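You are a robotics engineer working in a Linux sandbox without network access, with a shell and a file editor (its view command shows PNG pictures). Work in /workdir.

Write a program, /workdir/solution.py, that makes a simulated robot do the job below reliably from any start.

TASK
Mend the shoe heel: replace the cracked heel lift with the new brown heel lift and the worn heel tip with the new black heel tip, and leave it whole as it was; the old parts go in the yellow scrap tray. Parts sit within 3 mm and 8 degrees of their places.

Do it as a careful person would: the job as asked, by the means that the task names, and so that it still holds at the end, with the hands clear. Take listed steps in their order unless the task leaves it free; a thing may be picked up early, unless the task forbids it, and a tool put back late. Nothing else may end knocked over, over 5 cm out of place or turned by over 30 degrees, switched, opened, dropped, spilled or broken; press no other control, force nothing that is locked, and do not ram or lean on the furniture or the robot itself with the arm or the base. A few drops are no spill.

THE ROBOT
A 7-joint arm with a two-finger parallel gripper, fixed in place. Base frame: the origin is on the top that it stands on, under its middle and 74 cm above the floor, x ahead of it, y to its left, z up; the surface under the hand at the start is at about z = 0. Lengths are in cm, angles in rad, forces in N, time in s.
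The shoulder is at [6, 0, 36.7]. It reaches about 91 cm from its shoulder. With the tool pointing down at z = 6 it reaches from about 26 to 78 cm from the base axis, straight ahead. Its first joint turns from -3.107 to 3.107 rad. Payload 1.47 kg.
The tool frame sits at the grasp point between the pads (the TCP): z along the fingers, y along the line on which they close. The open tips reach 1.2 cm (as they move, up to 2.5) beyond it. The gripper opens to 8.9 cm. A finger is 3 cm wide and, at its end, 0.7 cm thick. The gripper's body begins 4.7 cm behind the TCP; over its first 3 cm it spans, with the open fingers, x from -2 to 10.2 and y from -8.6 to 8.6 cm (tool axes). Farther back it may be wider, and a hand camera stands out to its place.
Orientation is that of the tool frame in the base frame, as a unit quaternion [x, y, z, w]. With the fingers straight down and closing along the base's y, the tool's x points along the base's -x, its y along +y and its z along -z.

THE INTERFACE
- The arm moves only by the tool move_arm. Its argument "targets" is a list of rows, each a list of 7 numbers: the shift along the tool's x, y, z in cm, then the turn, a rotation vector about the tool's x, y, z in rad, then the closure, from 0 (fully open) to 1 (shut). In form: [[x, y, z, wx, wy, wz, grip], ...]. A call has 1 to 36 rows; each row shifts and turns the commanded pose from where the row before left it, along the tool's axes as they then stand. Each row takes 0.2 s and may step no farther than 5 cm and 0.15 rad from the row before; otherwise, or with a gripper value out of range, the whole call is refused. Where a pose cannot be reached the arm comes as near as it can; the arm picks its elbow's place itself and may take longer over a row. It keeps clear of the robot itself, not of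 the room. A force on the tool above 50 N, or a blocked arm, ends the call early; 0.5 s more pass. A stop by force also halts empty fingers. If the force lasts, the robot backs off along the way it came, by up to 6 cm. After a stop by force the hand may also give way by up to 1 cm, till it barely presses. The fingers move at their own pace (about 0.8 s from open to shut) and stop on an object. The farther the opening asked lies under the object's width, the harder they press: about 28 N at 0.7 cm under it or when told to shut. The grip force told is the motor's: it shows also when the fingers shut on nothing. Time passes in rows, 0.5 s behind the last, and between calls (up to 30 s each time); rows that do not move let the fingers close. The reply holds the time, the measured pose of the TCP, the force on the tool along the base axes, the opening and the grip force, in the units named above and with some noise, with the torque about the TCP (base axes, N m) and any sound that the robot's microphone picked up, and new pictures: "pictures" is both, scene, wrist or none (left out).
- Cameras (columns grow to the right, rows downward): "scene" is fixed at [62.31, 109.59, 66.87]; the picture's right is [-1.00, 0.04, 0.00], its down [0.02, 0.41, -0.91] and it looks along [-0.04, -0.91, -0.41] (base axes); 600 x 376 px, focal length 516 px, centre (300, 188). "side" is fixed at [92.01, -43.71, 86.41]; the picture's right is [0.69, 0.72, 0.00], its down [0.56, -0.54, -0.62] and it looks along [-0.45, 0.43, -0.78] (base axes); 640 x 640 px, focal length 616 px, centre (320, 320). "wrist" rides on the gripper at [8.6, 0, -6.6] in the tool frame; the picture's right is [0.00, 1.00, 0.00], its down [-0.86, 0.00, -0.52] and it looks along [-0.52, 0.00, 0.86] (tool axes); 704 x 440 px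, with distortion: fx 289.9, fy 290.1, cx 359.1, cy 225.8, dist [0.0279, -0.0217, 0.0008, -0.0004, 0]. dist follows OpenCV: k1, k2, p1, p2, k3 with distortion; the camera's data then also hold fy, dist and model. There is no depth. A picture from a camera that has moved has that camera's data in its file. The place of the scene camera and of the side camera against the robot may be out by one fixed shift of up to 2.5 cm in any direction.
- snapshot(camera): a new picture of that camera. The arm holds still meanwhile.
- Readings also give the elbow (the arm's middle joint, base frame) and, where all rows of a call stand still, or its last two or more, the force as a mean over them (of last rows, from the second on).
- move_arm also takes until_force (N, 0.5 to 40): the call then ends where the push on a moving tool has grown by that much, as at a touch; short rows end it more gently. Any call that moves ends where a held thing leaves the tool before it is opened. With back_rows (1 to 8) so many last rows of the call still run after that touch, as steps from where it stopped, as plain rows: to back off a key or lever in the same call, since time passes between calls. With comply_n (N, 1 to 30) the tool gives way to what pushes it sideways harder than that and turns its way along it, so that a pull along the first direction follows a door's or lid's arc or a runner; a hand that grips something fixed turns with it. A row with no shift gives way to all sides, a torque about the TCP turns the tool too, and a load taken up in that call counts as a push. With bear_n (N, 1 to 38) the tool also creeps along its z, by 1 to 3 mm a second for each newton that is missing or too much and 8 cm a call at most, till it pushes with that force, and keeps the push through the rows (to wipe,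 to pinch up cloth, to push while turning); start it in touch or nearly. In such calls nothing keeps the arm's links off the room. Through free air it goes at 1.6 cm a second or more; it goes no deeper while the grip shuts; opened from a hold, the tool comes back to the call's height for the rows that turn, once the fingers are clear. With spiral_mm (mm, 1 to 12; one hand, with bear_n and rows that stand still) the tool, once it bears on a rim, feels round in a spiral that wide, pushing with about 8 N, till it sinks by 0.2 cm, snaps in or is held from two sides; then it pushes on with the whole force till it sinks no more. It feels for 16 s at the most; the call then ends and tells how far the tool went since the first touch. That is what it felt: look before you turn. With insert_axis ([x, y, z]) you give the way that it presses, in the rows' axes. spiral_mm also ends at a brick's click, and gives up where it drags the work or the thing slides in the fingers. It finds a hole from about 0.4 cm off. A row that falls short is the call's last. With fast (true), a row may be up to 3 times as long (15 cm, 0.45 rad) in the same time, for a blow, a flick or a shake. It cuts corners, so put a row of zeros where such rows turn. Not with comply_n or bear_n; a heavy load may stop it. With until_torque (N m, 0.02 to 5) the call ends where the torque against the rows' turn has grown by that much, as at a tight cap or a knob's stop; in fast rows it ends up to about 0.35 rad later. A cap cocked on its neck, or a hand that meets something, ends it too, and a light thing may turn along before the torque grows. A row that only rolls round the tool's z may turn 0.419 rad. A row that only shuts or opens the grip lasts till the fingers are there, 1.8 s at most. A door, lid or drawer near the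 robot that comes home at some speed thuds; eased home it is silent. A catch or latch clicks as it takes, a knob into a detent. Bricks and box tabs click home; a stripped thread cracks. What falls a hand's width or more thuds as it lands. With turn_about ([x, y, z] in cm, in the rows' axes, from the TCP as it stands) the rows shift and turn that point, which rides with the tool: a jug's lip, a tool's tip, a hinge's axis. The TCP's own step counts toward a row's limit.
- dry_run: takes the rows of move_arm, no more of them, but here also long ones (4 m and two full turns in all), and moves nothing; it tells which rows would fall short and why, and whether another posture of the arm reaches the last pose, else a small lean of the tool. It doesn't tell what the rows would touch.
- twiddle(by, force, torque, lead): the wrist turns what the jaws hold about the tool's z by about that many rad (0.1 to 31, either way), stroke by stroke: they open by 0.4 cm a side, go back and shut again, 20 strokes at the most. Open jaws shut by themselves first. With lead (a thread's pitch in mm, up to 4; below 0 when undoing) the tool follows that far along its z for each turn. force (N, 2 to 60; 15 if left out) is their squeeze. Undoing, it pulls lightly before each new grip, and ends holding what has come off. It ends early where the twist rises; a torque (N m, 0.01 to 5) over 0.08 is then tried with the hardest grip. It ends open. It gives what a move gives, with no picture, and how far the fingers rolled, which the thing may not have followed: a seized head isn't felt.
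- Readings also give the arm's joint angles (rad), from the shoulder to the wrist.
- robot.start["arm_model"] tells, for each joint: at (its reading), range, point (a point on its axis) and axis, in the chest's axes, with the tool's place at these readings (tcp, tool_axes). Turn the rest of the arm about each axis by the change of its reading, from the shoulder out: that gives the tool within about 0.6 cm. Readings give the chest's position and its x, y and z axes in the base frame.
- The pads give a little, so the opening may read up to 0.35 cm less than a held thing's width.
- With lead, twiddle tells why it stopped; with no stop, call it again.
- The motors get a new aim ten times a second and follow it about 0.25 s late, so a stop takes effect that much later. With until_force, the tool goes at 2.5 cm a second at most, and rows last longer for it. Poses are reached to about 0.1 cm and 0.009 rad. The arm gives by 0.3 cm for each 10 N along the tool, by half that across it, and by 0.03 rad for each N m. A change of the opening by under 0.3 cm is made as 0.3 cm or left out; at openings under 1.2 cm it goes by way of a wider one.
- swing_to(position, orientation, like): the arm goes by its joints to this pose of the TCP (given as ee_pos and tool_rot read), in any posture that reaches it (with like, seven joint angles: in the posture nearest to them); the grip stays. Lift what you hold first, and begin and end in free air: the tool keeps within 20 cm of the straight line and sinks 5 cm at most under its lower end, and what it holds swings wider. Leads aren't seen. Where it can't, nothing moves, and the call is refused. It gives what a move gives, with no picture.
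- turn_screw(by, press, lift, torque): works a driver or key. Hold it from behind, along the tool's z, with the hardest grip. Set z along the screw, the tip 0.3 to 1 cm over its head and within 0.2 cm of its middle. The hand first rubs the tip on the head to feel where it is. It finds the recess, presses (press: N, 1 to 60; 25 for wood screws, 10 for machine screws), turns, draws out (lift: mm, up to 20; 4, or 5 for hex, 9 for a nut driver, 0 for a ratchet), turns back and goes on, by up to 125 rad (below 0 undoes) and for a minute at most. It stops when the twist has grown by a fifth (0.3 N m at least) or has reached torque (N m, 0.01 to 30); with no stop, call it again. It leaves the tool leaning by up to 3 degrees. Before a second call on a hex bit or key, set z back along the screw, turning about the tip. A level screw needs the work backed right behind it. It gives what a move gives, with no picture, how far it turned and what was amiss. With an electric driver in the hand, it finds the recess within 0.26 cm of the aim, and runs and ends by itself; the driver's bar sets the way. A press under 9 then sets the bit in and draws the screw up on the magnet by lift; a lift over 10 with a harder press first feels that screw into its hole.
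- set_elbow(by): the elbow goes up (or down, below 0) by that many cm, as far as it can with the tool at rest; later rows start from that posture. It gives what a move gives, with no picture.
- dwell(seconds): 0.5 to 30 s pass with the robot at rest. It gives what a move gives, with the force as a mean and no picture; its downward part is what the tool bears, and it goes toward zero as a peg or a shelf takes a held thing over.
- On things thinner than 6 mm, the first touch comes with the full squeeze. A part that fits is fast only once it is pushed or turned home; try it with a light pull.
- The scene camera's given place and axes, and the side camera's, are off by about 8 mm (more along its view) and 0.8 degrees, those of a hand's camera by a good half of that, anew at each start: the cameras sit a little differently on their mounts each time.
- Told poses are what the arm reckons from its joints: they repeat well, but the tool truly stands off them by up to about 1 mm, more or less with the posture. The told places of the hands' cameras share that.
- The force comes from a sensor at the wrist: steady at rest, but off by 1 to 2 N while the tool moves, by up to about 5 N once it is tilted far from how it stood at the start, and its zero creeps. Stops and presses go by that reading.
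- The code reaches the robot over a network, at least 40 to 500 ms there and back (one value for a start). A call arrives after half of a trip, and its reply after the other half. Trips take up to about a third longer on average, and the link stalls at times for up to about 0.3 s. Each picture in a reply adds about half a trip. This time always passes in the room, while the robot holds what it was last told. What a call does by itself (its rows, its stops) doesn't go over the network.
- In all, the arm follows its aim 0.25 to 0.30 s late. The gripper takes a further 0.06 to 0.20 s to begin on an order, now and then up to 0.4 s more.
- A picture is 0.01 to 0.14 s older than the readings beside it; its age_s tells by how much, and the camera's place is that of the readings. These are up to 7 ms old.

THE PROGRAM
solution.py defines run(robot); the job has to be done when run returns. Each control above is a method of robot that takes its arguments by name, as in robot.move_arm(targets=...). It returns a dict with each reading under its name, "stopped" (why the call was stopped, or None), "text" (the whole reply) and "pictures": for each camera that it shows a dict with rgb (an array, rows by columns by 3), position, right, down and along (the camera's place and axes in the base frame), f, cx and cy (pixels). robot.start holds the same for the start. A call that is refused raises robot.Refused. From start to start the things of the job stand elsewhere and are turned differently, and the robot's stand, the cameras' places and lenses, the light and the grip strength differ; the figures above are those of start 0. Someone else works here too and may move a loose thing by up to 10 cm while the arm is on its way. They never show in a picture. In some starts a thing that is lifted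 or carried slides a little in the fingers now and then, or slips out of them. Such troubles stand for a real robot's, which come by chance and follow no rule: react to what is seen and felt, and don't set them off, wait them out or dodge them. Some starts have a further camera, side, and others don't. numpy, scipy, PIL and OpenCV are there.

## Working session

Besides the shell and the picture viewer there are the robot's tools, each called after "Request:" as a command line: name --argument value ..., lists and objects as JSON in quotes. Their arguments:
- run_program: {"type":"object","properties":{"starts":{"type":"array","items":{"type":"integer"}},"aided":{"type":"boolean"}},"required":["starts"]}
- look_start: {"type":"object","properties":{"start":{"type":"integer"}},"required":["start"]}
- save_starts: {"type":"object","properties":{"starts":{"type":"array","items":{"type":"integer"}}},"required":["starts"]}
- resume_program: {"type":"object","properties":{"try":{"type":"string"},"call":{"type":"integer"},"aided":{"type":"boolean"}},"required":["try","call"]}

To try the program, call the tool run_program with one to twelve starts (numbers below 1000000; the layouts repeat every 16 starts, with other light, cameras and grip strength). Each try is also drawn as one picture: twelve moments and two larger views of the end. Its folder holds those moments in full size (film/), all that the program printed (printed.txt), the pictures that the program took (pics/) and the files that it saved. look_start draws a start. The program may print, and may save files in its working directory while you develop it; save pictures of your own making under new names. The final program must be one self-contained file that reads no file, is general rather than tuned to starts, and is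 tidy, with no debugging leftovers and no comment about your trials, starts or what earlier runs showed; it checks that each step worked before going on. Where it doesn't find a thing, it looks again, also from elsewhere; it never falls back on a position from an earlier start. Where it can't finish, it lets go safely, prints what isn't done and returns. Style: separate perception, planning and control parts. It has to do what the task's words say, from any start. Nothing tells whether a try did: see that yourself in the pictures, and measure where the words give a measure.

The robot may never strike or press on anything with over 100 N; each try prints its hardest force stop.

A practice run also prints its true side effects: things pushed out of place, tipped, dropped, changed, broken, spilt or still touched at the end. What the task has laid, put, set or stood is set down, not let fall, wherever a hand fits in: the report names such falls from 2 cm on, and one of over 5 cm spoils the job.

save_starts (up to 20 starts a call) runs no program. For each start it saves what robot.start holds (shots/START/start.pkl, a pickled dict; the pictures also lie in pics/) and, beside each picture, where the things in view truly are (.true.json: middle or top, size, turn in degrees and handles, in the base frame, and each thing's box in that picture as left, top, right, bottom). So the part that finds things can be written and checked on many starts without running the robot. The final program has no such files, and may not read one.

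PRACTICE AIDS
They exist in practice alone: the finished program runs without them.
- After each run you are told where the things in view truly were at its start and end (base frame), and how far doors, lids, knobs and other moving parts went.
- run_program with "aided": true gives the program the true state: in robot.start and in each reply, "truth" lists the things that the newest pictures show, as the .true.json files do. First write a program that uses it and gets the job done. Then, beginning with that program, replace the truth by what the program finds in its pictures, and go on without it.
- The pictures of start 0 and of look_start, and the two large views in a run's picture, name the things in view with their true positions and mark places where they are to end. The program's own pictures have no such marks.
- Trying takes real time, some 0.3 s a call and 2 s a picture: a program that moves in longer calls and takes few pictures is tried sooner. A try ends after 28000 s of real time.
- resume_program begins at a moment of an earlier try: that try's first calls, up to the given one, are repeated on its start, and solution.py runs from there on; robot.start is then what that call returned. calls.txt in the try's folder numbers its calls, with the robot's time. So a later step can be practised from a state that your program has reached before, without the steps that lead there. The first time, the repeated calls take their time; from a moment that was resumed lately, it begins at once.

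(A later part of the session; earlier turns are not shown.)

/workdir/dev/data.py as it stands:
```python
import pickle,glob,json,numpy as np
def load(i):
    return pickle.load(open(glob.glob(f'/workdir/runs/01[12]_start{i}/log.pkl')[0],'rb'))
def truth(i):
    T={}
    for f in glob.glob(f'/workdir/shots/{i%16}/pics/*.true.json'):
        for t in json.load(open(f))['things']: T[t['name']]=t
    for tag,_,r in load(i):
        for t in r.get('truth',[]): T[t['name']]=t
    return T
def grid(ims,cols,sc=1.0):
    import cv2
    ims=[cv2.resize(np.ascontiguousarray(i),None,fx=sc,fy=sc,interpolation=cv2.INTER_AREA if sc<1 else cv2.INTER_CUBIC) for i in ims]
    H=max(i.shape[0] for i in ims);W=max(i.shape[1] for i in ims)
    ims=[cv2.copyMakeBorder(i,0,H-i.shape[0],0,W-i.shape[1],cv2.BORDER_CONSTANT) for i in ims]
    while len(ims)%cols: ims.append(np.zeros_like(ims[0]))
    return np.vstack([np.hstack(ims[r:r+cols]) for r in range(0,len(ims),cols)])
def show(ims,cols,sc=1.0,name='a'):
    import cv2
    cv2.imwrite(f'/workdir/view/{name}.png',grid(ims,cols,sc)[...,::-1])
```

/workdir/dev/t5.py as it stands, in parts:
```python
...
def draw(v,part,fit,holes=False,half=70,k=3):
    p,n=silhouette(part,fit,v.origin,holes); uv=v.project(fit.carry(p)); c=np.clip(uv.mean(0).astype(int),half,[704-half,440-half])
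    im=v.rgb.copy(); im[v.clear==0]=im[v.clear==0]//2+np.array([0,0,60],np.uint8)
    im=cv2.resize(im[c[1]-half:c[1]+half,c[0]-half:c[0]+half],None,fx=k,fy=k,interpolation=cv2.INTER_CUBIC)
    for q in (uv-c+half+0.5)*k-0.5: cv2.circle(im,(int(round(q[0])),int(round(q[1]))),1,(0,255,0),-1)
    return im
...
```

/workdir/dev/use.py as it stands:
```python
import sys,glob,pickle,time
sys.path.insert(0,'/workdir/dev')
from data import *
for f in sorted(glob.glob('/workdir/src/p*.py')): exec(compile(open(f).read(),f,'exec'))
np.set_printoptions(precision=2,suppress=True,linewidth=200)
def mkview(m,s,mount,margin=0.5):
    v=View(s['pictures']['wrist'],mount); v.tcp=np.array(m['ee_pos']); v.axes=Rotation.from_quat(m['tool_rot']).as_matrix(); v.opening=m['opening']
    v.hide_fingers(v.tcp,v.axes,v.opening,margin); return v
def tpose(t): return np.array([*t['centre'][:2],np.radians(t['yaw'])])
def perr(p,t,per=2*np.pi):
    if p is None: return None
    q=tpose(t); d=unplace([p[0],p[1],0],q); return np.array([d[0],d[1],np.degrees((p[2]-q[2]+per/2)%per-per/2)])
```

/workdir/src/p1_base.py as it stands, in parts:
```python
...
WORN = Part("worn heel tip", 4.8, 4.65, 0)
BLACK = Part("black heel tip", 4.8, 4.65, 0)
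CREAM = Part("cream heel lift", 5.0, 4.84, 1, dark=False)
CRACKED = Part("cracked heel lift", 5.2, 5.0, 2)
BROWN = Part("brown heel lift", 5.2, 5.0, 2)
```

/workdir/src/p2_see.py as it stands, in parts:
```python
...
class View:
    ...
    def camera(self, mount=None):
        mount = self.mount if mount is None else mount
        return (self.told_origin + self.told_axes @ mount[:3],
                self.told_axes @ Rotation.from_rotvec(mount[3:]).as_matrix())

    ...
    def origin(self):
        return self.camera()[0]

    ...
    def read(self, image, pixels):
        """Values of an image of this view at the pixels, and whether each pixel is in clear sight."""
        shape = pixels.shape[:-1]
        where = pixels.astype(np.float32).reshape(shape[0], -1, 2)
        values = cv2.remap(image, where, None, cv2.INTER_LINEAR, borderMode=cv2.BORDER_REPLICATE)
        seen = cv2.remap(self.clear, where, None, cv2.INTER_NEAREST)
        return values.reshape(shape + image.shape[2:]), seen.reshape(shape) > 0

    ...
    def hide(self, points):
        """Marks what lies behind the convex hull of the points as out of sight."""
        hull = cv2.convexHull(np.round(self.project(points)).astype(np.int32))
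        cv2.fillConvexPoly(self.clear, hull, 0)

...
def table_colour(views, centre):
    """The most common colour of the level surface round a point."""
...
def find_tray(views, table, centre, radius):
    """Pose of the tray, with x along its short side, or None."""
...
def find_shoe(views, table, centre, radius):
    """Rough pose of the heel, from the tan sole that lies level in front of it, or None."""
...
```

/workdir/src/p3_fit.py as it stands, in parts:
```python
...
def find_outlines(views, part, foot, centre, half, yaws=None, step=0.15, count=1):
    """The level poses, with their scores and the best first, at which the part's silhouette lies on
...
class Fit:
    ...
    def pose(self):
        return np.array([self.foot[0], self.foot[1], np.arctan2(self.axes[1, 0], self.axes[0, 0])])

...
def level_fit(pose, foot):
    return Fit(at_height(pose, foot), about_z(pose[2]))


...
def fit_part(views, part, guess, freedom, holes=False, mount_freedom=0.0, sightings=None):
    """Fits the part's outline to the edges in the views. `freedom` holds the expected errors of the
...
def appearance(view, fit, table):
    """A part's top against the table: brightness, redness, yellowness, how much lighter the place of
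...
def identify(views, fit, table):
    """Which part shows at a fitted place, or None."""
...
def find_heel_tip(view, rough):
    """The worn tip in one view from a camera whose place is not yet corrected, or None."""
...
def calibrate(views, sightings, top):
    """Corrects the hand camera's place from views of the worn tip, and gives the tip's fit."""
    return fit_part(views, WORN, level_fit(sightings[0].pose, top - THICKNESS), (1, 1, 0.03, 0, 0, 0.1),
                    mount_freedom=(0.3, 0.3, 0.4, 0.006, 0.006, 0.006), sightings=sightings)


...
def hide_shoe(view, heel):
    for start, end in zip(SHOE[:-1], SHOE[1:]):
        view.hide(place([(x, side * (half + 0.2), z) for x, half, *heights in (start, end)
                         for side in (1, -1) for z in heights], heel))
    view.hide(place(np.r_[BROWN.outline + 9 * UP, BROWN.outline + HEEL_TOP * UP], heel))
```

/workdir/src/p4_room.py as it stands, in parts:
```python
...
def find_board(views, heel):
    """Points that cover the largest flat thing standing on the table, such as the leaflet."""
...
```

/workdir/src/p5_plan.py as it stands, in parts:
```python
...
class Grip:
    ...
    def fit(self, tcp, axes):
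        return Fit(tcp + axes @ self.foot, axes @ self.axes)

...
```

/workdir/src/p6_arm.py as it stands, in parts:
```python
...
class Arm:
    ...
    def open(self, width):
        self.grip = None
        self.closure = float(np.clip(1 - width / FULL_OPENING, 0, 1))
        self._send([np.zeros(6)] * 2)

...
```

Request:
run_program --starts '[17,18,19,21,22,23,24,25,27,29,30,31]' --aided true

```text
start 17: the program ran to its end; ended at 44 s after 27 calls; force stops 0; side effects: none; picture: runs/014_start17/film.png
truly, at the start (base frame, cm): beige heel lift middle [64.3, -12.0, 10.1], turned 135.0 degrees; brown heel lift middle [54.4, -4.0, 0.5], turned -142.0 degrees; cream heel lift middle [64.3, -12.0, 11.9], turned 135.0 degrees; black heel tip middle [44.0, -3.2, 0.5], turned 158.0 degrees; cracked heel lift middle [64.3, -12.0, 11.0], turned 135.0 degrees; worn heel tip middle [64.3, -12.0, 12.8], turned 135.0 degrees; heel scrap top [51.5, -24.6, 0.4], turned 108.0 degrees; leaflet middle [29.8, -36.9, 13.3], turned 138.0 degrees; yellow scrap tray middle [51.5, -24.6, 1.3], turned 108.0 degrees
truly, at the end (base frame, cm): beige heel lift middle [64.3, -12.0, 10.1], turned 135.0 degrees; brown heel lift middle [54.4, -4.0, 0.5], turned -142.0 degrees; cream heel lift middle [64.3, -12.0, 11.9], turned 135.0 degrees; black heel tip middle [44.0, -3.2, 0.5], turned 158.0 degrees; cracked heel lift middle [64.3, -12.0, 11.0], turned 135.0 degrees; worn heel tip middle [64.3, -12.0, 12.8], turned 135.0 degrees; heel scrap top [51.5, -24.6, 0.4], turned 108.0 degrees; yellow scrap tray middle [51.5, -24.6, 1.3], turned 108.0 degrees
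Stopped: the views of the heel do not agree. Not done: find the shoe and the tray; put the worn heel tip in the tray; lay the cream heel lift aside; put the cracked heel lift in the tray; fit the brown heel lift; put the cream heel lift back; fit the black heel tip; press the tip home; check the heel and the tray.
calls 27 time 44.0

start 18: the program ran to its end; ended at 444 s after 206 calls; force stops 0; side effects: none; picture: runs/014_start18/film.png
truly, at the start (base frame, cm): beige heel lift middle [67.8, -1.3, 10.1], turned 135.0 degrees; brown heel lift middle [64.7, -15.0, 0.5], turned -101.0 degrees; cream heel lift middle [67.8, -1.3, 11.9], turned 135.0 degrees; black heel tip middle [56.0, 20.8, 0.5], turned -16.0 degrees; cracked heel lift middle [67.8, -1.3, 11.0], turned 135.0 degrees; worn heel tip middle [67.8, -1.4, 12.8], turned 135.0 degrees; heel scrap top [58.7, 1.7, 0.4], turned 134.0 degrees; leaflet middle [53.3, -33.4, 13.3], turned 137.0 degrees; yellow scrap tray middle [58.7, 1.7, 1.3], turned 134.0 degrees
truly, at the end (base frame, cm): beige heel lift middle [67.8, -1.4, 10.1], turned 135.0 degrees; brown heel lift middle [67.9, -1.3, 11.0], turned 135.0 degrees; cream heel lift middle [67.8, -1.4, 11.9], turned 135.0 degrees; black heel tip middle [67.8, -1.4, 12.8], turned 135.0 degrees; cracked heel lift middle [61.5, 3.9, 0.9], turned -46.0 degrees; worn heel tip middle [56.8, -0.7, 0.9], turned 29.0 degrees; heel scrap top [58.7, 1.7, 0.4], turned 134.0 degrees; yellow scrap tray middle [58.7, 1.7, 1.3], turned 134.0 degrees; leaflet middle [53.3, -33.4, 13.3], turned 137.0 degrees
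The heel is mended.
calls 206 time 443.7

start 19: the program ran to its end; ended at 51 s after 28 calls; force stops 0; side effects: none; picture: runs/014_start19/film.png
truly, at the start (base frame, cm): beige heel lift middle [64.3, -4.9, 10.1], turned 135.0 degrees; brown heel lift middle [58.3, -11.6, 0.5], turned 93.0 degrees; cream heel lift middle [64.3, -4.9, 11.9], turned 135.0 degrees; black heel tip middle [57.7, 12.2, 0.5], turned 74.0 degrees; cracked heel lift middle [64.3, -4.9, 11.0], turned 135.0 degrees; worn heel tip middle [64.3, -4.9, 12.8], turned 135.0 degrees; heel scrap top [48.7, -0.2, 0.4], turned 126.0 degrees; leaflet middle [46.5, -38.5, 13.3], turned 144.0 degrees; yellow scrap tray middle [48.7, -0.2, 1.3], turned 126.0 degrees
truly, at the end (base frame, cm): beige heel lift middle [64.3, -4.9, 10.1], turned 135.0 degrees; brown heel lift middle [58.3, -11.6, 0.5], turned 93.0 degrees; cream heel lift middle [64.3, -4.9, 11.9], turned 135.0 degrees; black heel tip middle [57.7, 12.2, 0.5], turned 74.0 degrees; cracked heel lift middle [64.3, -4.9, 11.0], turned 135.0 degrees; worn heel tip middle [64.3, -4.9, 12.8], turned 135.0 degrees; heel scrap top [48.7, -0.2, 0.4], turned 126.0 degrees; yellow scrap tray middle [48.7, -0.2, 1.3], turned 126.0 degrees; leaflet middle [46.5, -38.5, 13.3], turned 144.0 degrees
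Stopped: the views of the heel do not agree. Not done: find the shoe and the tray; put the worn heel tip in the tray; lay the cream heel lift aside; put the cracked heel lift in the tray; fit the brown heel lift; put the cream heel lift back; fit the black heel tip; press the tip home; check the heel and the tray.
calls 28 time 51.3

start 21: the program ran to its end; ended at 359 s after 154 calls; force stops 0; side effects: none; picture: runs/014_start21/film.png
truly, at the start (base frame, cm): beige heel lift middle [64.3, -4.9, 10.1], turned 135.0 degrees; brown heel lift middle [59.8, 10.3, 0.5], turned -12.0 degrees; cream heel lift middle [64.3, -4.9, 11.9], turned 135.0 degrees; black heel tip middle [68.6, 1.9, 0.5], turned 6.0 degrees; cracked heel lift middle [64.3, -4.9, 11.0], turned 135.0 degrees; worn heel tip middle [64.3, -4.9, 12.8], turned 135.0 degrees; heel scrap top [50.6, -2.4, 0.4], turned 139.0 degrees; leaflet middle [38.9, -32.2, 13.3], turned 118.0 degrees
truly, at the end (base frame, cm): beige heel lift middle [64.3, -4.9, 10.1], turned 135.0 degrees; brown heel lift middle [64.3, -4.9, 11.0], turned 135.0 degrees; cream heel lift middle [58.6, -20.5, 0.5], turned 159.0 degrees; black heel tip middle [68.6, 1.9, 0.5], turned 6.0 degrees; cracked heel lift middle [48.5, -5.4, 0.9], turned 35.0 degrees; worn heel tip middle [53.5, 0.1, 0.9], turned 19.0 degrees; heel scrap top [50.6, -2.4, 0.4], turned 139.0 degrees; yellow scrap tray middle [50.6, -2.4, 1.3], turned 139.0 degrees; leaflet middle [38.9, -32.2, 13.3], turned 118.0 degrees
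Stopped: the cream heel lift is not to be found. Not done: put the cream heel lift back; fit the black heel tip; press the tip home; check the heel and the tray.
calls 154 time 358.9

start 22: the program ran to its end; ended at 63 s after 28 calls; force stops 0; side effects: none; picture: runs/014_start22/film.png
truly, at the start (base frame, cm): beige heel lift middle [57.2, -12.0, 10.1], turned 135.0 degrees; brown heel lift middle [61.0, -3.0, 0.5], turned 153.0 degrees; cream heel lift middle [57.2, -12.0, 11.9], turned 135.0 degrees; black heel tip middle [51.1, 7.1, 0.5], turned -13.0 degrees; cracked heel lift middle [57.2, -12.0, 11.0], turned 135.0 degrees; worn heel tip middle [57.2, -12.0, 12.8], turned 135.0 degrees; heel scrap top [39.7, -6.0, 0.4], turned 150.0 degrees; yellow scrap tray middle [39.7, -6.0, 1.3], turned 150.0 degrees
truly, at the end (base frame, cm): beige heel lift middle [57.2, -12.0, 10.1], turned 135.0 degrees; brown heel lift middle [61.0, -3.0, 0.5], turned 153.0 degrees; cream heel lift middle [57.2, -12.0, 11.9], turned 135.0 degrees; black heel tip middle [51.1, 7.1, 0.5], turned -13.0 degrees; cracked heel lift middle [57.2, -12.0, 11.0], turned 135.0 degrees; worn heel tip middle [57.2, -12.0, 12.8], turned 135.0 degrees; heel scrap top [39.7, -6.0, 0.4], turned 150.0 degrees; yellow scrap tray middle [39.7, -6.0, 1.3], turned 150.0 degrees; leaflet middle [30.4, -41.4, 13.3], turned 119.0 degrees
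Stopped: the views of the heel do not agree. Not done: find the shoe and the tray; put the worn heel tip in the tray; lay the cream heel lift aside; put the cracked heel lift in the tray; fit the brown heel lift; put the cream heel lift back; fit the black heel tip; press the tip home; check the heel and the tray.
calls 28 time 62.9

start 23: the program ran to its end; ended at 402 s after 200 calls; force stops 0; side effects: none; picture: runs/014_start23/film.png
truly, at the start (base frame, cm): beige heel lift middle [46.6, -36.7, 10.1], turned 135.0 degrees; brown heel lift middle [56.8, -35.3, 0.5], turned -81.0 degrees; cream heel lift middle [46.6, -36.7, 11.9], turned 135.0 degrees; black heel tip middle [30.3, -20.4, 0.5], turned 107.0 degrees; cracked heel lift middle [46.6, -36.7, 11.0], turned 135.0 degrees; worn heel tip middle [46.6, -36.7, 12.8], turned 135.0 degrees; heel scrap top [35.1, -36.1, 0.4], turned 152.0 degrees
truly, at the end (base frame, cm): beige heel lift middle [46.6, -36.7, 10.1], turned 135.0 degrees; brown heel lift middle [46.5, -36.7, 11.0], turned 135.0 degrees; cream heel lift middle [41.1, -56.1, 0.5], turned 167.0 degrees; black heel tip middle [30.3, -20.4, 0.5], turned 107.0 degrees; cracked heel lift middle [34.1, -38.9, 0.9], turned 48.0 degrees; worn heel tip middle [37.2, -32.9, 0.9], turned 18.0 degrees; heel scrap top [35.1, -36.2, 0.4], turned 152.0 degrees; yellow scrap tray middle [35.1, -36.2, 1.3], turned 152.0 degrees
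Stopped: the cream heel lift is not to be found. Not done: put the cream heel lift back; fit the black heel tip; press the tip home; check the heel and the tray.
calls 200 time 401.7

start 24: the program ran to its end; ended at 61 s after 27 calls; force stops 0; side effects: none; picture: runs/014_start24/film.png
truly, at the start (base frame, cm): beige heel lift middle [42.0, -43.9, 10.1], turned 90.0 degrees; brown heel lift middle [48.7, -40.6, 0.5], turned -62.0 degrees; cream heel lift middle [42.0, -43.9, 11.9], turned 90.0 degrees; black heel tip middle [50.2, -29.1, 0.5], turned -48.0 degrees; cracked heel lift middle [42.0, -43.9, 11.0], turned 90.0 degrees; worn heel tip middle [42.0, -43.9, 12.8], turned 90.0 degrees; heel scrap top [29.1, -29.4, 0.4], turned 92.0 degrees; yellow scrap tray middle [29.1, -29.4, 1.3], turned 92.0 degrees
truly, at the end (base frame, cm): beige heel lift middle [42.0, -43.9, 10.1], turned 90.0 degrees; brown heel lift middle [48.7, -40.6, 0.5], turned -62.0 degrees; cream heel lift middle [42.0, -43.9, 11.9], turned 90.0 degrees; black heel tip middle [50.2, -29.1, 0.5], turned -48.0 degrees; cracked heel lift middle [42.0, -43.9, 11.0], turned 90.0 degrees; worn heel tip middle [42.0, -43.9, 12.8], turned 90.0 degrees; heel scrap top [29.1, -29.4, 0.4], turned 92.0 degrees; yellow scrap tray middle [29.1, -29.4, 1.3], turned 92.0 degrees
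Stopped: the views of the heel do not agree. Not done: find the shoe and the tray; put the worn heel tip in the tray; lay the cream heel lift aside; put the cracked heel lift in the tray; fit the brown heel lift; put the cream heel lift back; fit the black heel tip; press the tip home; check the heel and the tray.
calls 27 time 60.5

start 25: the program ran to its end; ended at 50 s after 28 calls; force stops 0; side effects: none; picture: runs/014_start25/film.png
truly, at the start (base frame, cm): beige heel lift middle [57.2, -12.0, 10.1], turned 135.0 degrees; brown heel lift middle [57.1, -1.1, 0.5], turned 165.0 degrees; cream heel lift middle [57.2, -12.0, 11.9], turned 135.0 degrees; black heel tip middle [45.3, 10.8, 0.5], turned -1.0 degrees; cracked heel lift middle [57.2, -12.0, 11.0], turned 135.0 degrees; worn heel tip middle [57.2, -12.0, 12.8], turned 135.0 degrees; heel scrap top [41.2, -8.6, 0.4], turned 147.0 degrees; leaflet middle [35.6, -38.2, 13.3], turned 141.0 degrees; yellow scrap tray middle [41.2, -8.6, 1.3], turned 147.0 degrees
truly, at the end (base frame, cm): beige heel lift middle [57.2, -12.0, 10.1], turned 135.0 degrees; brown heel lift middle [57.1, -1.1, 0.5], turned 165.0 degrees; cream heel lift middle [57.2, -12.0, 11.9], turned 135.0 degrees; black heel tip middle [45.3, 10.8, 0.5], turned -1.0 degrees; cracked heel lift middle [57.2, -12.0, 11.0], turned 135.0 degrees; worn heel tip middle [57.2, -12.0, 12.8], turned 135.0 degrees; heel scrap top [41.2, -8.6, 0.4], turned 147.0 degrees; yellow scrap tray middle [41.2, -8.6, 1.3], turned 147.0 degrees; leaflet middle [35.6, -38.2, 13.3], turned 141.0 degrees
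Stopped: the views of the heel do not agree. Not done: find the shoe and the tray; put the worn heel tip in the tray; lay the cream heel lift aside; put the cracked heel lift in the tray; fit the brown heel lift; put the cream heel lift back; fit the black heel tip; press the tip home; check the heel and the tray.
calls 28 time 50.4

start 27: the program ran to its end; ended at 410 s after 176 calls; force stops 0; side effects: none; picture: runs/014_start27/film.png
truly, at the start (base frame, cm): beige heel lift middle [67.8, -1.3, 10.1], turned 135.0 degrees; brown heel lift middle [66.5, 11.7, 0.5], turned 52.0 degrees; cream heel lift middle [67.8, -1.3, 11.9], turned 135.0 degrees; black heel tip middle [44.5, 17.0, 0.5], turned 27.0 degrees; cracked heel lift middle [67.8, -1.3, 11.0], turned 135.0 degrees; worn heel tip middle [67.8, -1.4, 12.8], turned 135.0 degrees; heel scrap top [47.6, 3.1, 0.4], turned 135.0 degrees; yellow scrap tray middle [47.6, 3.1, 1.3], turned 135.0 degrees; leaflet middle [55.1, -32.4, 13.3], turned 141.0 degrees
truly, at the end (base frame, cm): beige heel lift middle [67.9, -1.3, 10.1], turned 135.0 degrees; brown heel lift middle [67.9, -1.3, 11.0], turned 135.0 degrees; cream heel lift middle [67.9, -1.3, 11.9], turned 135.0 degrees; black heel tip middle [44.5, 17.0, 0.5], turned 27.0 degrees; cracked heel lift middle [45.5, 0.6, 0.9], turned 31.0 degrees; worn heel tip middle [50.4, 6.0, 0.9], turned 30.0 degrees; heel scrap top [47.6, 3.1, 0.4], turned 135.0 degrees; leaflet middle [55.1, -32.4, 13.3], turned 141.0 degrees; yellow scrap tray middle [47.6, 3.1, 1.3], turned 135.0 degrees
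Stopped: the hand does not fit in where the black heel tip lies. Not done: fit the black heel tip; press the tip home; check the heel and the tray.
calls 176 time 410.2

start 29: the program ran to its end; ended at 55 s after 30 calls; force stops 0; side effects: none; picture: runs/014_start29/film.png
truly, at the start (base frame, cm): beige heel lift middle [64.3, -4.9, 10.1], turned 135.0 degrees; brown heel lift middle [40.7, 7.1, 0.5], turned 109.0 degrees; cream heel lift middle [64.3, -4.9, 11.9], turned 135.0 degrees; black heel tip middle [60.5, 4.4, 0.5], turned 115.0 degrees; cracked heel lift middle [64.3, -4.9, 11.0], turned 135.0 degrees; worn heel tip middle [64.3, -4.9, 12.8], turned 135.0 degrees; heel scrap top [49.4, -7.2, 0.4], turned 119.0 degrees; yellow scrap tray middle [49.4, -7.2, 1.3], turned 119.0 degrees; leaflet middle [40.7, -36.0, 13.3], turned 151.0 degrees
truly, at the end (base frame, cm): beige heel lift middle [64.3, -4.9, 10.1], turned 135.0 degrees; brown heel lift middle [40.7, 7.1, 0.5], turned 109.0 degrees; cream heel lift middle [64.3, -4.9, 11.9], turned 135.0 degrees; black heel tip middle [60.5, 4.4, 0.5], turned 115.0 degrees; cracked heel lift middle [64.3, -4.9, 11.0], turned 135.0 degrees; worn heel tip middle [64.3, -4.9, 12.8], turned 135.0 degrees; heel scrap top [49.4, -7.2, 0.4], turned 119.0 degrees; yellow scrap tray middle [49.4, -7.2, 1.3], turned 119.0 degrees; leaflet middle [40.7, -36.0, 13.3], turned 151.0 degrees
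Stopped: the views of the heel do not agree. Not done: find the shoe and the tray; put the worn heel tip in the tray; lay the cream heel lift aside; put the cracked heel lift in the tray; fit the brown heel lift; put the cream heel lift back; fit the black heel tip; press the tip home; check the heel and the tray.
calls 30 time 54.8

start 30: the program ran to its end; ended at 328 s after 162 calls; force stops 0; side effects: none; picture: runs/014_start30/film.png
truly, at the start (base frame, cm): beige heel lift middle [67.8, -1.3, 10.1], turned 135.0 degrees; brown heel lift middle [77.8, 3.5, 0.5], turned -120.0 degrees; cream heel lift middle [67.8, -1.3, 11.9], turned 135.0 degrees; black heel tip middle [45.5, 19.7, 0.5], turned 69.0 degrees; cracked heel lift middle [67.8, -1.3, 11.0], turned 135.0 degrees; worn heel tip middle [67.8, -1.4, 12.8], turned 135.0 degrees; heel scrap top [56.5, -0.8, 0.4], turned 172.0 degrees
truly, at the end (base frame, cm): beige heel lift middle [67.8, -1.4, 10.1], turned 135.0 degrees; brown heel lift middle [67.9, -1.4, 11.0], turned 135.0 degrees; cream heel lift middle [67.8, -1.4, 11.9], turned 135.0 degrees; black heel tip middle [45.5, 19.7, 0.5], turned 69.0 degrees; cracked heel lift middle [57.3, 2.7, 0.9], turned -83.0 degrees; worn heel tip middle [56.2, -4.5, 0.9], turned -53.0 degrees; heel scrap top [56.5, -0.8, 0.4], turned 172.0 degrees; yellow scrap tray middle [56.5, -0.8, 1.3], turned 172.0 degrees; leaflet middle [41.3, -23.3, 13.3], turned 123.0 degrees
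Stopped: the hand does not fit in where the black heel tip lies. Not done: fit the black heel tip; press the tip home; check the heel and the tray.
calls 162 time 327.6

start 31: the program ran to its end; ended at 57 s after 28 calls; force stops 0; side effects: none; picture: runs/014_start31/film.png
truly, at the start (base frame, cm): beige heel lift middle [58.9, 17.0, 10.1], turned 180.0 degrees; brown heel lift middle [71.8, 24.7, 0.5], turned 91.0 degrees; cream heel lift middle [58.9, 17.0, 11.9], turned 180.0 degrees; black heel tip middle [52.6, 25.1, 0.5], turned -6.0 degrees; cracked heel lift middle [58.9, 17.0, 11.0], turned 180.0 degrees; worn heel tip middle [58.9, 17.0, 12.8], turned 180.0 degrees; heel scrap top [42.8, 7.8, 0.4], turned 161.0 degrees; yellow scrap tray middle [42.8, 7.8, 1.3], turned 161.0 degrees; leaflet middle [67.7, -21.5, 13.3], turned -178.0 degrees
truly, at the end (base frame, cm): beige heel lift middle [58.9, 17.0, 10.1], turned 180.0 degrees; brown heel lift middle [71.8, 24.7, 0.5], turned 91.0 degrees; cream heel lift middle [58.9, 17.0, 11.9], turned 180.0 degrees; black heel tip middle [52.6, 25.1, 0.5], turned -6.0 degrees; cracked heel lift middle [58.9, 17.0, 11.0], turned 180.0 degrees; worn heel tip middle [58.9, 17.0, 12.8], turned 180.0 degrees; heel scrap top [42.8, 7.8, 0.4], turned 161.0 degrees; yellow scrap tray middle [42.8, 7.8, 1.3], turned 161.0 degrees; leaflet middle [67.7, -21.5, 13.3], turned -178.0 degrees
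Stopped: the views of the heel do not agree. Not done: find the shoe and the tray; put the worn heel tip in the tray; lay the cream heel lift aside; put the cracked heel lift in the tray; fit the brown heel lift; put the cream heel lift back; fit the black heel tip; press the tip home; check the heel and the tray.
calls 28 time 56.6
```

```bash
cd /workdir; grep -h calibrate runs/014_start{17,19,22}/notes.txt; cut -c1-170 runs/014_start27/notes.txt | grep -v "^\S* \S* *\(view_heel\|locate_tray\|transfer\)$" | tail -75
```

```text
[20 t31]   calibrate -> Fit([ 64.26 -12.07  12.3 ] 135.1 s0.92 v1.00)
[25 t40]   calibrate -> Fit([ 64.17 -11.94  12.3 ] 134.3 s0.55 v1.00)
[21 t37]   calibrate -> Fit([64.33 -4.93 12.29] 135.0 s0.97 v1.00)
[26 t47]   calibrate -> Fit([64.28 -4.8  12.3 ] 135.4 s0.37 v1.00)
[21 t46]   calibrate -> Fit([ 57.11 -12.05  12.3 ] 135.1 s0.95 v1.00)
[26 t58]   calibrate -> Fit([ 57.12 -11.91  12.31] 136.0 s0.32 v1.00)
[72 t164]   set_down -> True
[72 t164]  park -> True
[72 t164] transfer  cracked scrap
[72 t164]  take_off  cracked
[73 t165]   view_heel 
[75 t168]    find_near -> Fit([67.87 -1.24 10.51] 134.6 s0.89 v1.00) cracked exp Fit([67.85 -1.27 10.55] 134.8 s0.00 v0.00) truth [67.9, -1.3, 11.0] 135.0 0
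[75 t168]   view_heel -> (view, Fit([67.87 -1.24 10.51] 134.6 s0.89 v1.00))
[83 t181]   strain -> True tcp [68.36, -1.81, 13.93] F [-1.8, -1.8, -0.7]
[85 t185]  scrap  cracked
[85 t185]   locate_tray 
[87 t192]    find_tray -> ([48.    3.23  2.36], 0.89)
[87 t192]   locate_tray -> view
[87 t192]   set_down  Hand([44.79  0.33  2.8 ] 210 0) 0.40
[91 t214]    lower -> True tcp [44.97, 0.26, 2.84] F [-0.3, 0.0, 0.2]
[94 t220]   set_down -> True
[94 t220]   locate  cracked
[98 t232]    find_parts -> {worn:Fit([50.55  6.07  0.28] 30.2 s1.00 v1.00), cracked:Fit([45.59  0.69  0.34] 30.1 s0.85 v1.00)}
[98 t232]   locate -> Fit([45.59  0.69  0.34] 30.1 s0.85 v1.00)
[98 t232]  scrap -> True
[98 t232] transfer  brown seat
[98 t232]  pick_up  brown True
[98 t232]   locate  brown
[101 t236]    find_parts -> {brown:Fit([66.6  11.75  0.1 ] 52.1 s0.94 v1.00)}
[101 t236]   locate -> Fit([66.6  11.75  0.1 ] 52.1 s0.94 v1.00)
[101 t236]   plan_grasp -> (Hand([66.17 11.2   2.58] 232 0), True)
[101 t236]   pinch  brown Fit([66.6  11.75  0.1 ] 52.1 s0.94 v1.00) Hand([66.17 11.2   2.58] 232 0) True
[105 t252]    find_near -> Fit([6.659e+01 1.172e+01 6.000e-02] 52.1 s0.96 v1.00) brown exp Fit([66.6  11.75  0.1 ] 52.1 s0.94 v1.00) truth [66.5, 11.7, 0.5] 52.0 0
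[107 t257]    lower -> True tcp [66.2, 11.21, 2.1] F [-0.7, 0.3, 0.5]
[111 t265]   pinch -> True
[111 t265]  seat  brown
[114 t270]   find_near -> Fit([67.95 -1.12 15.77] 134.9 s1.00 v0.68) brown exp Fit([67.92 -1.23 15.78] 134.8 s0.00 v0.00) truth [67.9, -1.2, 16.2] 135.0 0
[116 t280]   lower -> True tcp [68.3, -1.8, 12.93] F [-0.5, 0.3, 0.3]
[118 t283]   view_heel 
[120 t284]    find_near -> Fit([67.89 -1.26 10.51] 134.9 s0.89 v1.00) brown exp Fit([67.85 -1.27 10.55] 134.8 s0.00 v0.00) truth [67.9, -1.3, 11.0] 135.0 0
[120 t284]   view_heel -> (view, Fit([67.89 -1.26 10.51] 134.9 s0.89 v1.00))
[120 t284]  seat -> True
[120 t284] transfer  cream seat
[120 t284]  pick_up  cream True
[120 t284]   locate  cream
[123 t292]    find_parts -> {cream:Fit([45.5  29.04 -0.1 ] 127.0 s0.74 v1.00), black:Fit([4.449e+01 1.705e+01 2.000e-02] 27.2 s1.00 v1.00)}
[123 t292]   locate -> Fit([45.5  29.04 -0.1 ] 127.0 s0.74 v1.00)
[123 t292]   plan_grasp -> (Hand([45.92 28.48  2.41] 307 0), True)
[123 t292]   pinch  cream Fit([45.5  29.04 -0.1 ] 127.0 s0.74 v1.00) Hand([45.92 28.48  2.41] 307 0) True
[127 t307]    find_near -> Fit([45.36 29.23 -0.08] 126.1 s0.85 v1.00) cream exp Fit([45.5  29.04 -0.1 ] 127.0 s0.74 v1.00) truth [45.3, 29.1, 0.5] 127.0 0
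[129 t312]    lower -> True tcp [45.78, 28.7, 2.16] F [-0.4, 0.5, 0.7]
[133 t320]   pinch -> True
[133 t320]  seat  cream
[136 t324]   find_near -> Fit([67.98 -1.3  15.71] 135.7 s0.98 v0.67) cream exp Fit([67.88 -1.3  15.71] 134.9 s0.00 v0.00) truth [68.0, -1.4, 16.1] 136.0 0
[138 t333]   lower -> True tcp [68.26, -1.73, 13.91] F [-0.5, 0.5, 0.6]
[140 t336]   view_heel 
[142 t337]    find_near -> Fit([67.89 -1.28 11.43] 134.9 s0.91 v1.00) cream exp Fit([67.85 -1.27 11.45] 134.8 s0.00 v0.00) truth [67.9, -1.3, 11.9] 135.0 0
[142 t337]   view_heel -> (view, Fit([67.89 -1.28 11.43] 134.9 s0.91 v1.00))
[142 t337]  seat -> True
[142 t337] transfer  black seat
[142 t337]  pick_up  black True
[142 t337]   locate  black
[145 t345]    find_parts -> {worn:Fit([50.52  5.87  0.23] 29.8 s0.89 v1.00)}
[148 t354]    find_parts -> {black:Fit([4.450e+01 1.715e+01 2.000e-02] 26.8 s1.00 v1.00), worn:Fit([50.42  6.13  0.24] 30.0 s0.79 v1.00)}
[151 t364]    find_parts -> {worn:Fit([50.54  5.86  0.2 ] 29.8 s0.96 v1.00)}
[153 t368]    find_parts -> {black:Fit([44.51 17.13  0.16] 27.4 s0.95 v1.00), worn:Fit([50.4   5.82  0.15] 29.7 s1.00 v1.00), cracked:Fit([45.49  0.52  0.2 ] 30.5 s1.00 v
[155 t372]    find_parts -> {worn:Fit([50.52  5.85  0.2 ] 29.7 s0.95 v1.00)}
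[157 t376]    find_parts -> {}
[159 t380]    find_parts -> {worn:Fit([50.42  6.06  0.22] 30.3 s0.86 v1.00)}
[161 t382]    find_parts -> {black:Fit([44.56 17.22  0.16] 27.5 s0.82 v1.00), worn:Fit([50.45  5.92  0.16] 29.5 s1.00 v1.00), cracked:Fit([45.55  0.63  0.18] 30.6 s1.00 v
[163 t385]    find_parts -> {worn:Fit([50.52  5.86  0.21] 29.6 s0.93 v1.00)}
[165 t388]    find_parts -> {black:Fit([4.460e+01 1.709e+01 1.000e-02] 27.2 s1.00 v1.00), cracked:Fit([45.64  0.69  0.21] 29.9 s0.83 v1.00), worn:Fit([50.59  6.08  0.22] 
[167 t390]    find_parts -> {worn:Fit([50.5   5.91  0.24] 29.9 s0.89 v1.00)}
[170 t401]    find_parts -> {cracked:Fit([45.67  0.88  0.13] 30.0 s0.81 v1.00), worn:Fit([50.53  6.18  0.22] 30.1 s1.00 v1.00)}
[172 t404]    find_parts -> {black:Fit([ 73.56 -10.6    0.1 ] 134.9 s0.70 v0.71)}
[174 t406]    find_parts -> {black:Fit([ 73.7  -10.63   0.09] 45.1 s0.74 v0.70)}
[174 t406]   locate -> Fit([ 73.7  -10.63   0.09] 45.1 s0.74 v0.70)
[174 t406]   plan_grasp -> (None, False)
[174 t406]  pick_up raised Stuck('the hand does not fit in where the black heel tip lies')
[174 t406] transfer raised Stuck('the hand does not fit in where the black heel tip lies')
[174 t406] withdraw 
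```

```bash
cd /workdir/src; python - <<'E'
s=open('p3_fit.py').read()
s=s.replace('''and gives the tip's fit."""
''','''and gives the tip's fit."""
    views[0].mount[:] = 0.0
''')
open('p3_fit.py','w').write(s)
E
cd ../dev; cat > rep.py <<'E'
from use import *
import os
class Refused(Exception): pass
class End(Exception): pass
class Replay:
    Refused=Refused
    def __init__(s,path): s.start,s.calls=pickle.load(open(path+'/calls.pkl','rb')); s.k=0
    def __getattr__(s,n):
        def g(**k):
            if s.k>=len(s.calls) or s.calls[s.k][0]!=n: raise End(f'diverged at {s.k}')
            s.k+=1; return s.calls[s.k-1][2]
        return g
def snaps(path):
    """(call index, last move reply, snapshot reply)"""
    st,calls=pickle.load(open(path+'/calls.pkl','rb')); last=st; out=[]
    for k,(n,kw,r) in enumerate(calls):
        if n=='snapshot': out.append((k+1,last,r))
        else: last=r
    return out
def context(path):
    """mount, table, heel, board, tray from the first pictures of a log"""
    f=path+'/ctx.pkl'
    if os.path.exists(f): return pickle.load(open(f,'rb'))
    S=snaps(path); mount=np.zeros(6); V=[mkview(m,s,mount) for k,m,s in S[:4]]
    c=np.mean([v.tcp for v in V],0); tab=table_colour(V,c); tray=find_tray(V,tab,c,25)[0]; heel=find_shoe(V,tab,tray,30)[0]
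    H=[(v,find_heel_tip(v,heel)) for v in (mkview(m,s,mount) for k,m,s in S[4:9])]; H=[h for h in H if h[1]]
    heel=calibrate([h[0] for h in H],[h[1] for h in H],13.2).pose
    ctx=dict(mount=mount,table=tab,heel=heel,board=find_board(V,heel),tray=tray); pickle.dump(ctx,open(f,'wb')); return ctx
def masked(m,s,c):
    v=mkview(m,s,c['mount'],0.15); hide_shoe(v,c['heel']); a=c['board'][(c['board']-v.origin)@v.camera()[1][:,2]>3]
    if len(a): v.hide(a)
    return v
PARTS={p.name:p for p in (WORN,BLACK,CREAM,CRACKED,BROWN)}
E
cat > t11.py <<'E'
from rep import *; from t5 import draw
rows=[]
for path in sorted(glob.glob('/workdir/runs/01[4-9]_*')):
    c=context(path)
    for k,m,s in snaps(path):
        v=masked(m,s,c)
        for t in s.get('truth',[]):
            p=PARTS.get(t['name'])
            if p and t['centre'][2]<1.2 and t['tilt']<3:
                f=level_fit(tpose(t),t['centre'][2]-0.5)
                if np.hypot(*(f.foot-v.origin)[:2])>1.0*v.origin[2] : continue
                f=fit_part([v],p,f,(.2,.2,.1,0,0,.03),p.has_holes); a=appearance(v,f,c['table'])
                if a is not None and f.in_sight>0.6:
                    sc=find_outlines([v],CREAM,0.1,f.foot,0.6,f.pose[2]+np.radians([-4,0,4]))[0][1]
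                    rows.append((p.name,path[-7:],k,a,f.support,sc,getattr(identify([v],f,c['table']),'name',None),draw(v,p,f,False,45,2),np.linalg.norm(f.foot-v.origin)))
pickle.dump(rows,open('app.pkl','wb'))
for n in PARTS:
    R=[r for r in rows if r[0]==n]; A=np.array([np.r_[r[3],r[4],r[5]] for r in R]); print(n,len(R),'wrong',sum(r[6]!=n for r in R)); print(np.percentile(A,[0,5,50,95,100],axis=0))
bad=[r for r in rows if r[6]!=r[0]]
for r in bad[:18]: print(r[0][:6],r[1:7])
show([r[7] for r in bad[:18]],9,1,'a')
E
python t11.py
```

```text
worn heel tip 61 wrong 0
[[-0.88 -0.   -0.04  0.63  0.02  0.79  0.63]
 [-0.62  0.   -0.03  0.66  0.02  0.88  0.64]
 [-0.39  0.   -0.03  0.72  0.04  1.    0.75]
 [-0.26  0.01 -0.01  0.77  0.06  1.    0.81]
 [-0.23  0.02 -0.    0.82  0.07  1.    0.81]]
black heel tip 107 wrong 0
[[-1.81 -0.05 -0.12 -0.14  0.01  0.54  0.55]
 [-1.53 -0.03 -0.11 -0.12  0.02  0.86  0.66]
 [-1.18 -0.02 -0.1  -0.02  0.05  1.    0.82]
 [-0.92 -0.01 -0.08  0.12  0.09  1.    0.86]
 [-0.84  0.   -0.07  0.2   0.17  1.    0.87]]
cream heel lift 45 wrong 0
[[-0.39 -0.09  0.04 -0.33  0.25  0.46  0.45]
 [ 0.02 -0.05  0.06 -0.08  0.33  0.46  0.46]
 [ 0.21  0.02  0.07 -0.01  0.75  0.71  0.69]
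 [ 0.35  0.04  0.08  0.02  1.54  0.96  0.74]
 [ 0.36  0.05  0.1   0.05  1.62  1.    0.75]]
cracked heel lift 48 wrong 2
[[-0.65  0.01 -0.04 -0.16  0.24  0.5   0.52]
 [-0.61  0.01 -0.03 -0.1   0.32  0.85  0.53]
 [-0.33  0.02 -0.02 -0.02  0.63  0.97  0.73]
 [-0.21  0.02 -0.01  0.02  1.03  1.    0.79]
 [-0.18  0.02 -0.    0.11  1.38  1.    0.81]]
brown heel lift 116 wrong 0
[[-1.85  0.3   0.11 -0.24  0.2   0.67  0.53]
 [-1.27  0.31  0.12 -0.14  0.27  0.78  0.58]
 [-0.86  0.39  0.23 -0.01  0.65  0.97  0.8 ]
 [-0.58  0.44  0.33  0.15  1.65  1.    0.85]
 [-0.48  0.46  0.38  0.62  1.76  1.    0.88]]
cracke ('start27', 155, array([-0.2 ,  0.02, -0.02, -0.  ,  0.57], dtype=float32), 0.9152542372881356, 0.5225645303726196, None)
cracke ('start27', 167, array([-0.18,  0.02, -0.02, -0.02,  0.55], dtype=float32), 0.8833333333333333, 0.5279868841171265, None)
```

View /workdir/view/a.png

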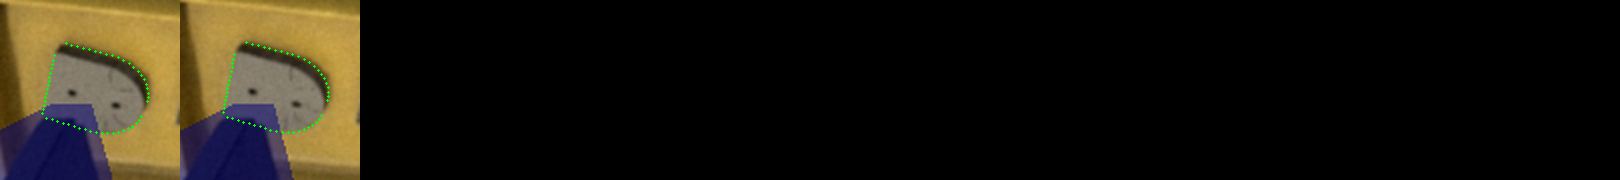

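```bash
cd /workdir/dev; for s in 21 23 30; do grep -A4 "locate  \(cream\|black\)" ../runs/014_start$s/notes.txt | cut -c1-150 | tail -5; done; cat > t12.py <<'E'
from rep import *
ims=[]
for st,name in ((27,'black'),(30,'black'),(21,'cream'),(23,'cream')):
    path=f'/workdir/runs/014_start{st}'; c=context(path)
    k0=[int(l[1:].split()[0]) for l in open(path+'/notes.txt') if 'locate  '+name in l][0]
    for k,m,s in [x for x in snaps(path) if x[0]>k0][:2]:
        v=masked(m,s,c); im=v.rgb.copy(); im[v.clear==0]=im[v.clear==0]//2+np.array([0,0,60],np.uint8); ims.append(im); print(st,k,m['ee_pos'])
show(ims,4,0.65,'a')
E
python t12.py
```

```text
[117 t272]   locate  cream
[120 t277]    find_parts -> {black:Fit([ 69.83 -14.1    0.12] 134.6 s0.71 v1.00)}
[122 t281]    find_parts -> {cream:Fit([ 58.4  -20.32  -0.11] 159.3 s0.90 v1.00), black:Fit([47.86 -4.82  0.09] 34.0 s0.86 v1.00)}
[124 t285]    find_parts -> {}
[127 t295]    find_parts -> {cream:Fit([ 58.53 -20.53  -0.08] 159.3 s0.79 v1.00), black:Fit([ 69.85 -14.09   0.13] 45.2 s0.79 v0.70)}
[167 t342]   locate  cream
[170 t347]    find_parts -> {black:Fit([ 52.43 -46.03   0.15] 46.4 s0.71 v1.00)}
[172 t351]    find_parts -> {cream:Fit([ 41.09 -56.09  -0.12] 167.6 s0.92 v1.00), black:Fit([ 52.28 -46.18   0.13] 134.5 s0.74 v0.77)}
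[174 t355]    find_parts -> {black:Fit([ 52.35 -46.04   0.22] 46.8 s0.71 v1.00)}
[176 t358]    find_parts -> {cream:Fit([ 41.18 -56.06  -0.08] 167.2 s0.82 v1.00), black:Fit([ 52.19 -45.93   0.13] 134.6 s0.72 v0.77)}
[157 t319]   locate  black
[160 t324]    find_parts -> {black:Fit([77.09 -7.04  0.12] -135.7 s0.70 v0.71)}
[160 t324]   locate -> Fit([77.09 -7.04  0.12] -135.7 s0.70 v0.71)
[160 t324]   plan_grasp -> (None, False)
[160 t324]  pick_up raised Stuck('the hand does not fit in where the black heel tip lies')
27 145 [43.6, 17.65, 19.01]
27 148 [43.84, 16.22, 27.92]
30 160 [71.26, 0.2, 18.98]
21 120 [57.79, -21.29, 18.98]
21 122 [59.18, -21.3, 27.95]
23 170 [40.45, -56.78, 19.06]
23 172 [41.87, -56.72, 28.01]
```

View /workdir/view/a.png

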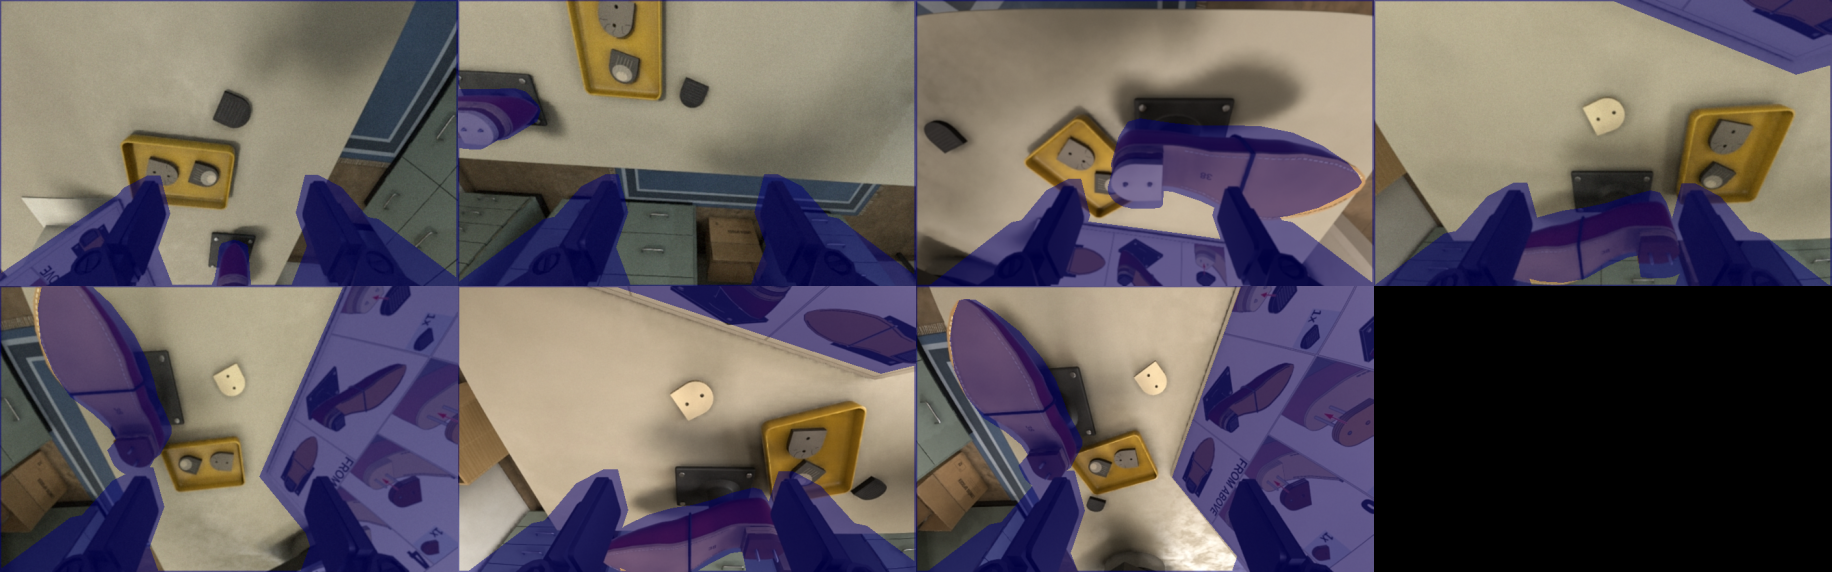

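```bash
cd /workdir/dev; cat > t13.py <<'E'
from rep import *; from t5 import draw
ims=[]
for st,name,k0 in ((27,'black heel tip',145),(21,'cream heel lift',120),(23,'cream heel lift',170)):
    path=f'/workdir/runs/014_start{st}'; c=context(path)
    k,m,s=[x for x in snaps(path) if x[0]==k0][0]; v=masked(m,s,c); T={t['name']:t for t in s['truth']}[name]
    for pose,sc in find_outlines([v],CREAM,0.1,T['centre'],11.4,count=3):
        f=fit_part([v],CREAM,level_fit(pose,0.1),(0.4,0.4,0.15,0,0,0.2)); p=identify([v],f,c['table'])
        g=fit_part([v],p,level_fit(f.pose,0.1),(0.3,0.3,0.15,0,0,0.1),p.has_holes) if p else f
        print(st,round(sc,2),perr(pose,T),f.foot[2].round(2),round(f.support,2),appearance(v,f,c['table']),p and p.name,g.foot[2].round(2),round(g.support,2))
        if np.hypot(*perr(pose,T)[:2])<2: ims.append(draw(v,p or CREAM,g,g is not f and p.has_holes,50,5))
show(ims,3,1,'a')
E
python t13.py
```

```text
27 0.83 [0.14 0.27 3.  ] 0.12 0.79 [-1.01 -0.02 -0.11 -0.05  0.06] black heel tip 0.26 0.55
27 0.75 [  0.44 -12.68   3.  ] -0.01 0.93 [-0.36  0.   -0.03  0.71  0.02] worn heel tip 0.21 0.89
27 0.42 [ 1.08 -7.45 85.5 ] 0.05 0.46 [-0.37  0.16  0.63 -0.25  0.07] None 0.05 0.46
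21 0.73 [ 0.05 -0.14 -1.5 ] -0.18 0.75 [ 0.14  0.03  0.08 -0.02  0.64] cream heel lift -0.17 0.61
21 0.48 [ -8.05 -10.   -16.5 ] 0.07 0.68 [-1.25 -0.04 -0.11 -0.13  0.03] black heel tip 0.14 0.7
21 0.37 [ 11.77  -7.21 141.  ] 0.08 0.52 [-0.71  0.2   0.9   0.27  0.16] None 0.08 0.52
23 0.67 [-0.11 -0.18 -2.  ] -0.21 0.73 [ 0.18  0.03  0.07 -0.    0.79] cream heel lift -0.2 0.58
23 0.55 [  -8.85  -12.36 -129.5 ] 0.06 0.73 [-1.21 -0.03 -0.12 -0.02  0.02] black heel tip 0.16 0.71
23 0.34 [  0.78 -11.37  65.5 ] 0.12 0.41 [-0.76  0.02  0.03  0.09  0.02] None 0.12 0.41
```

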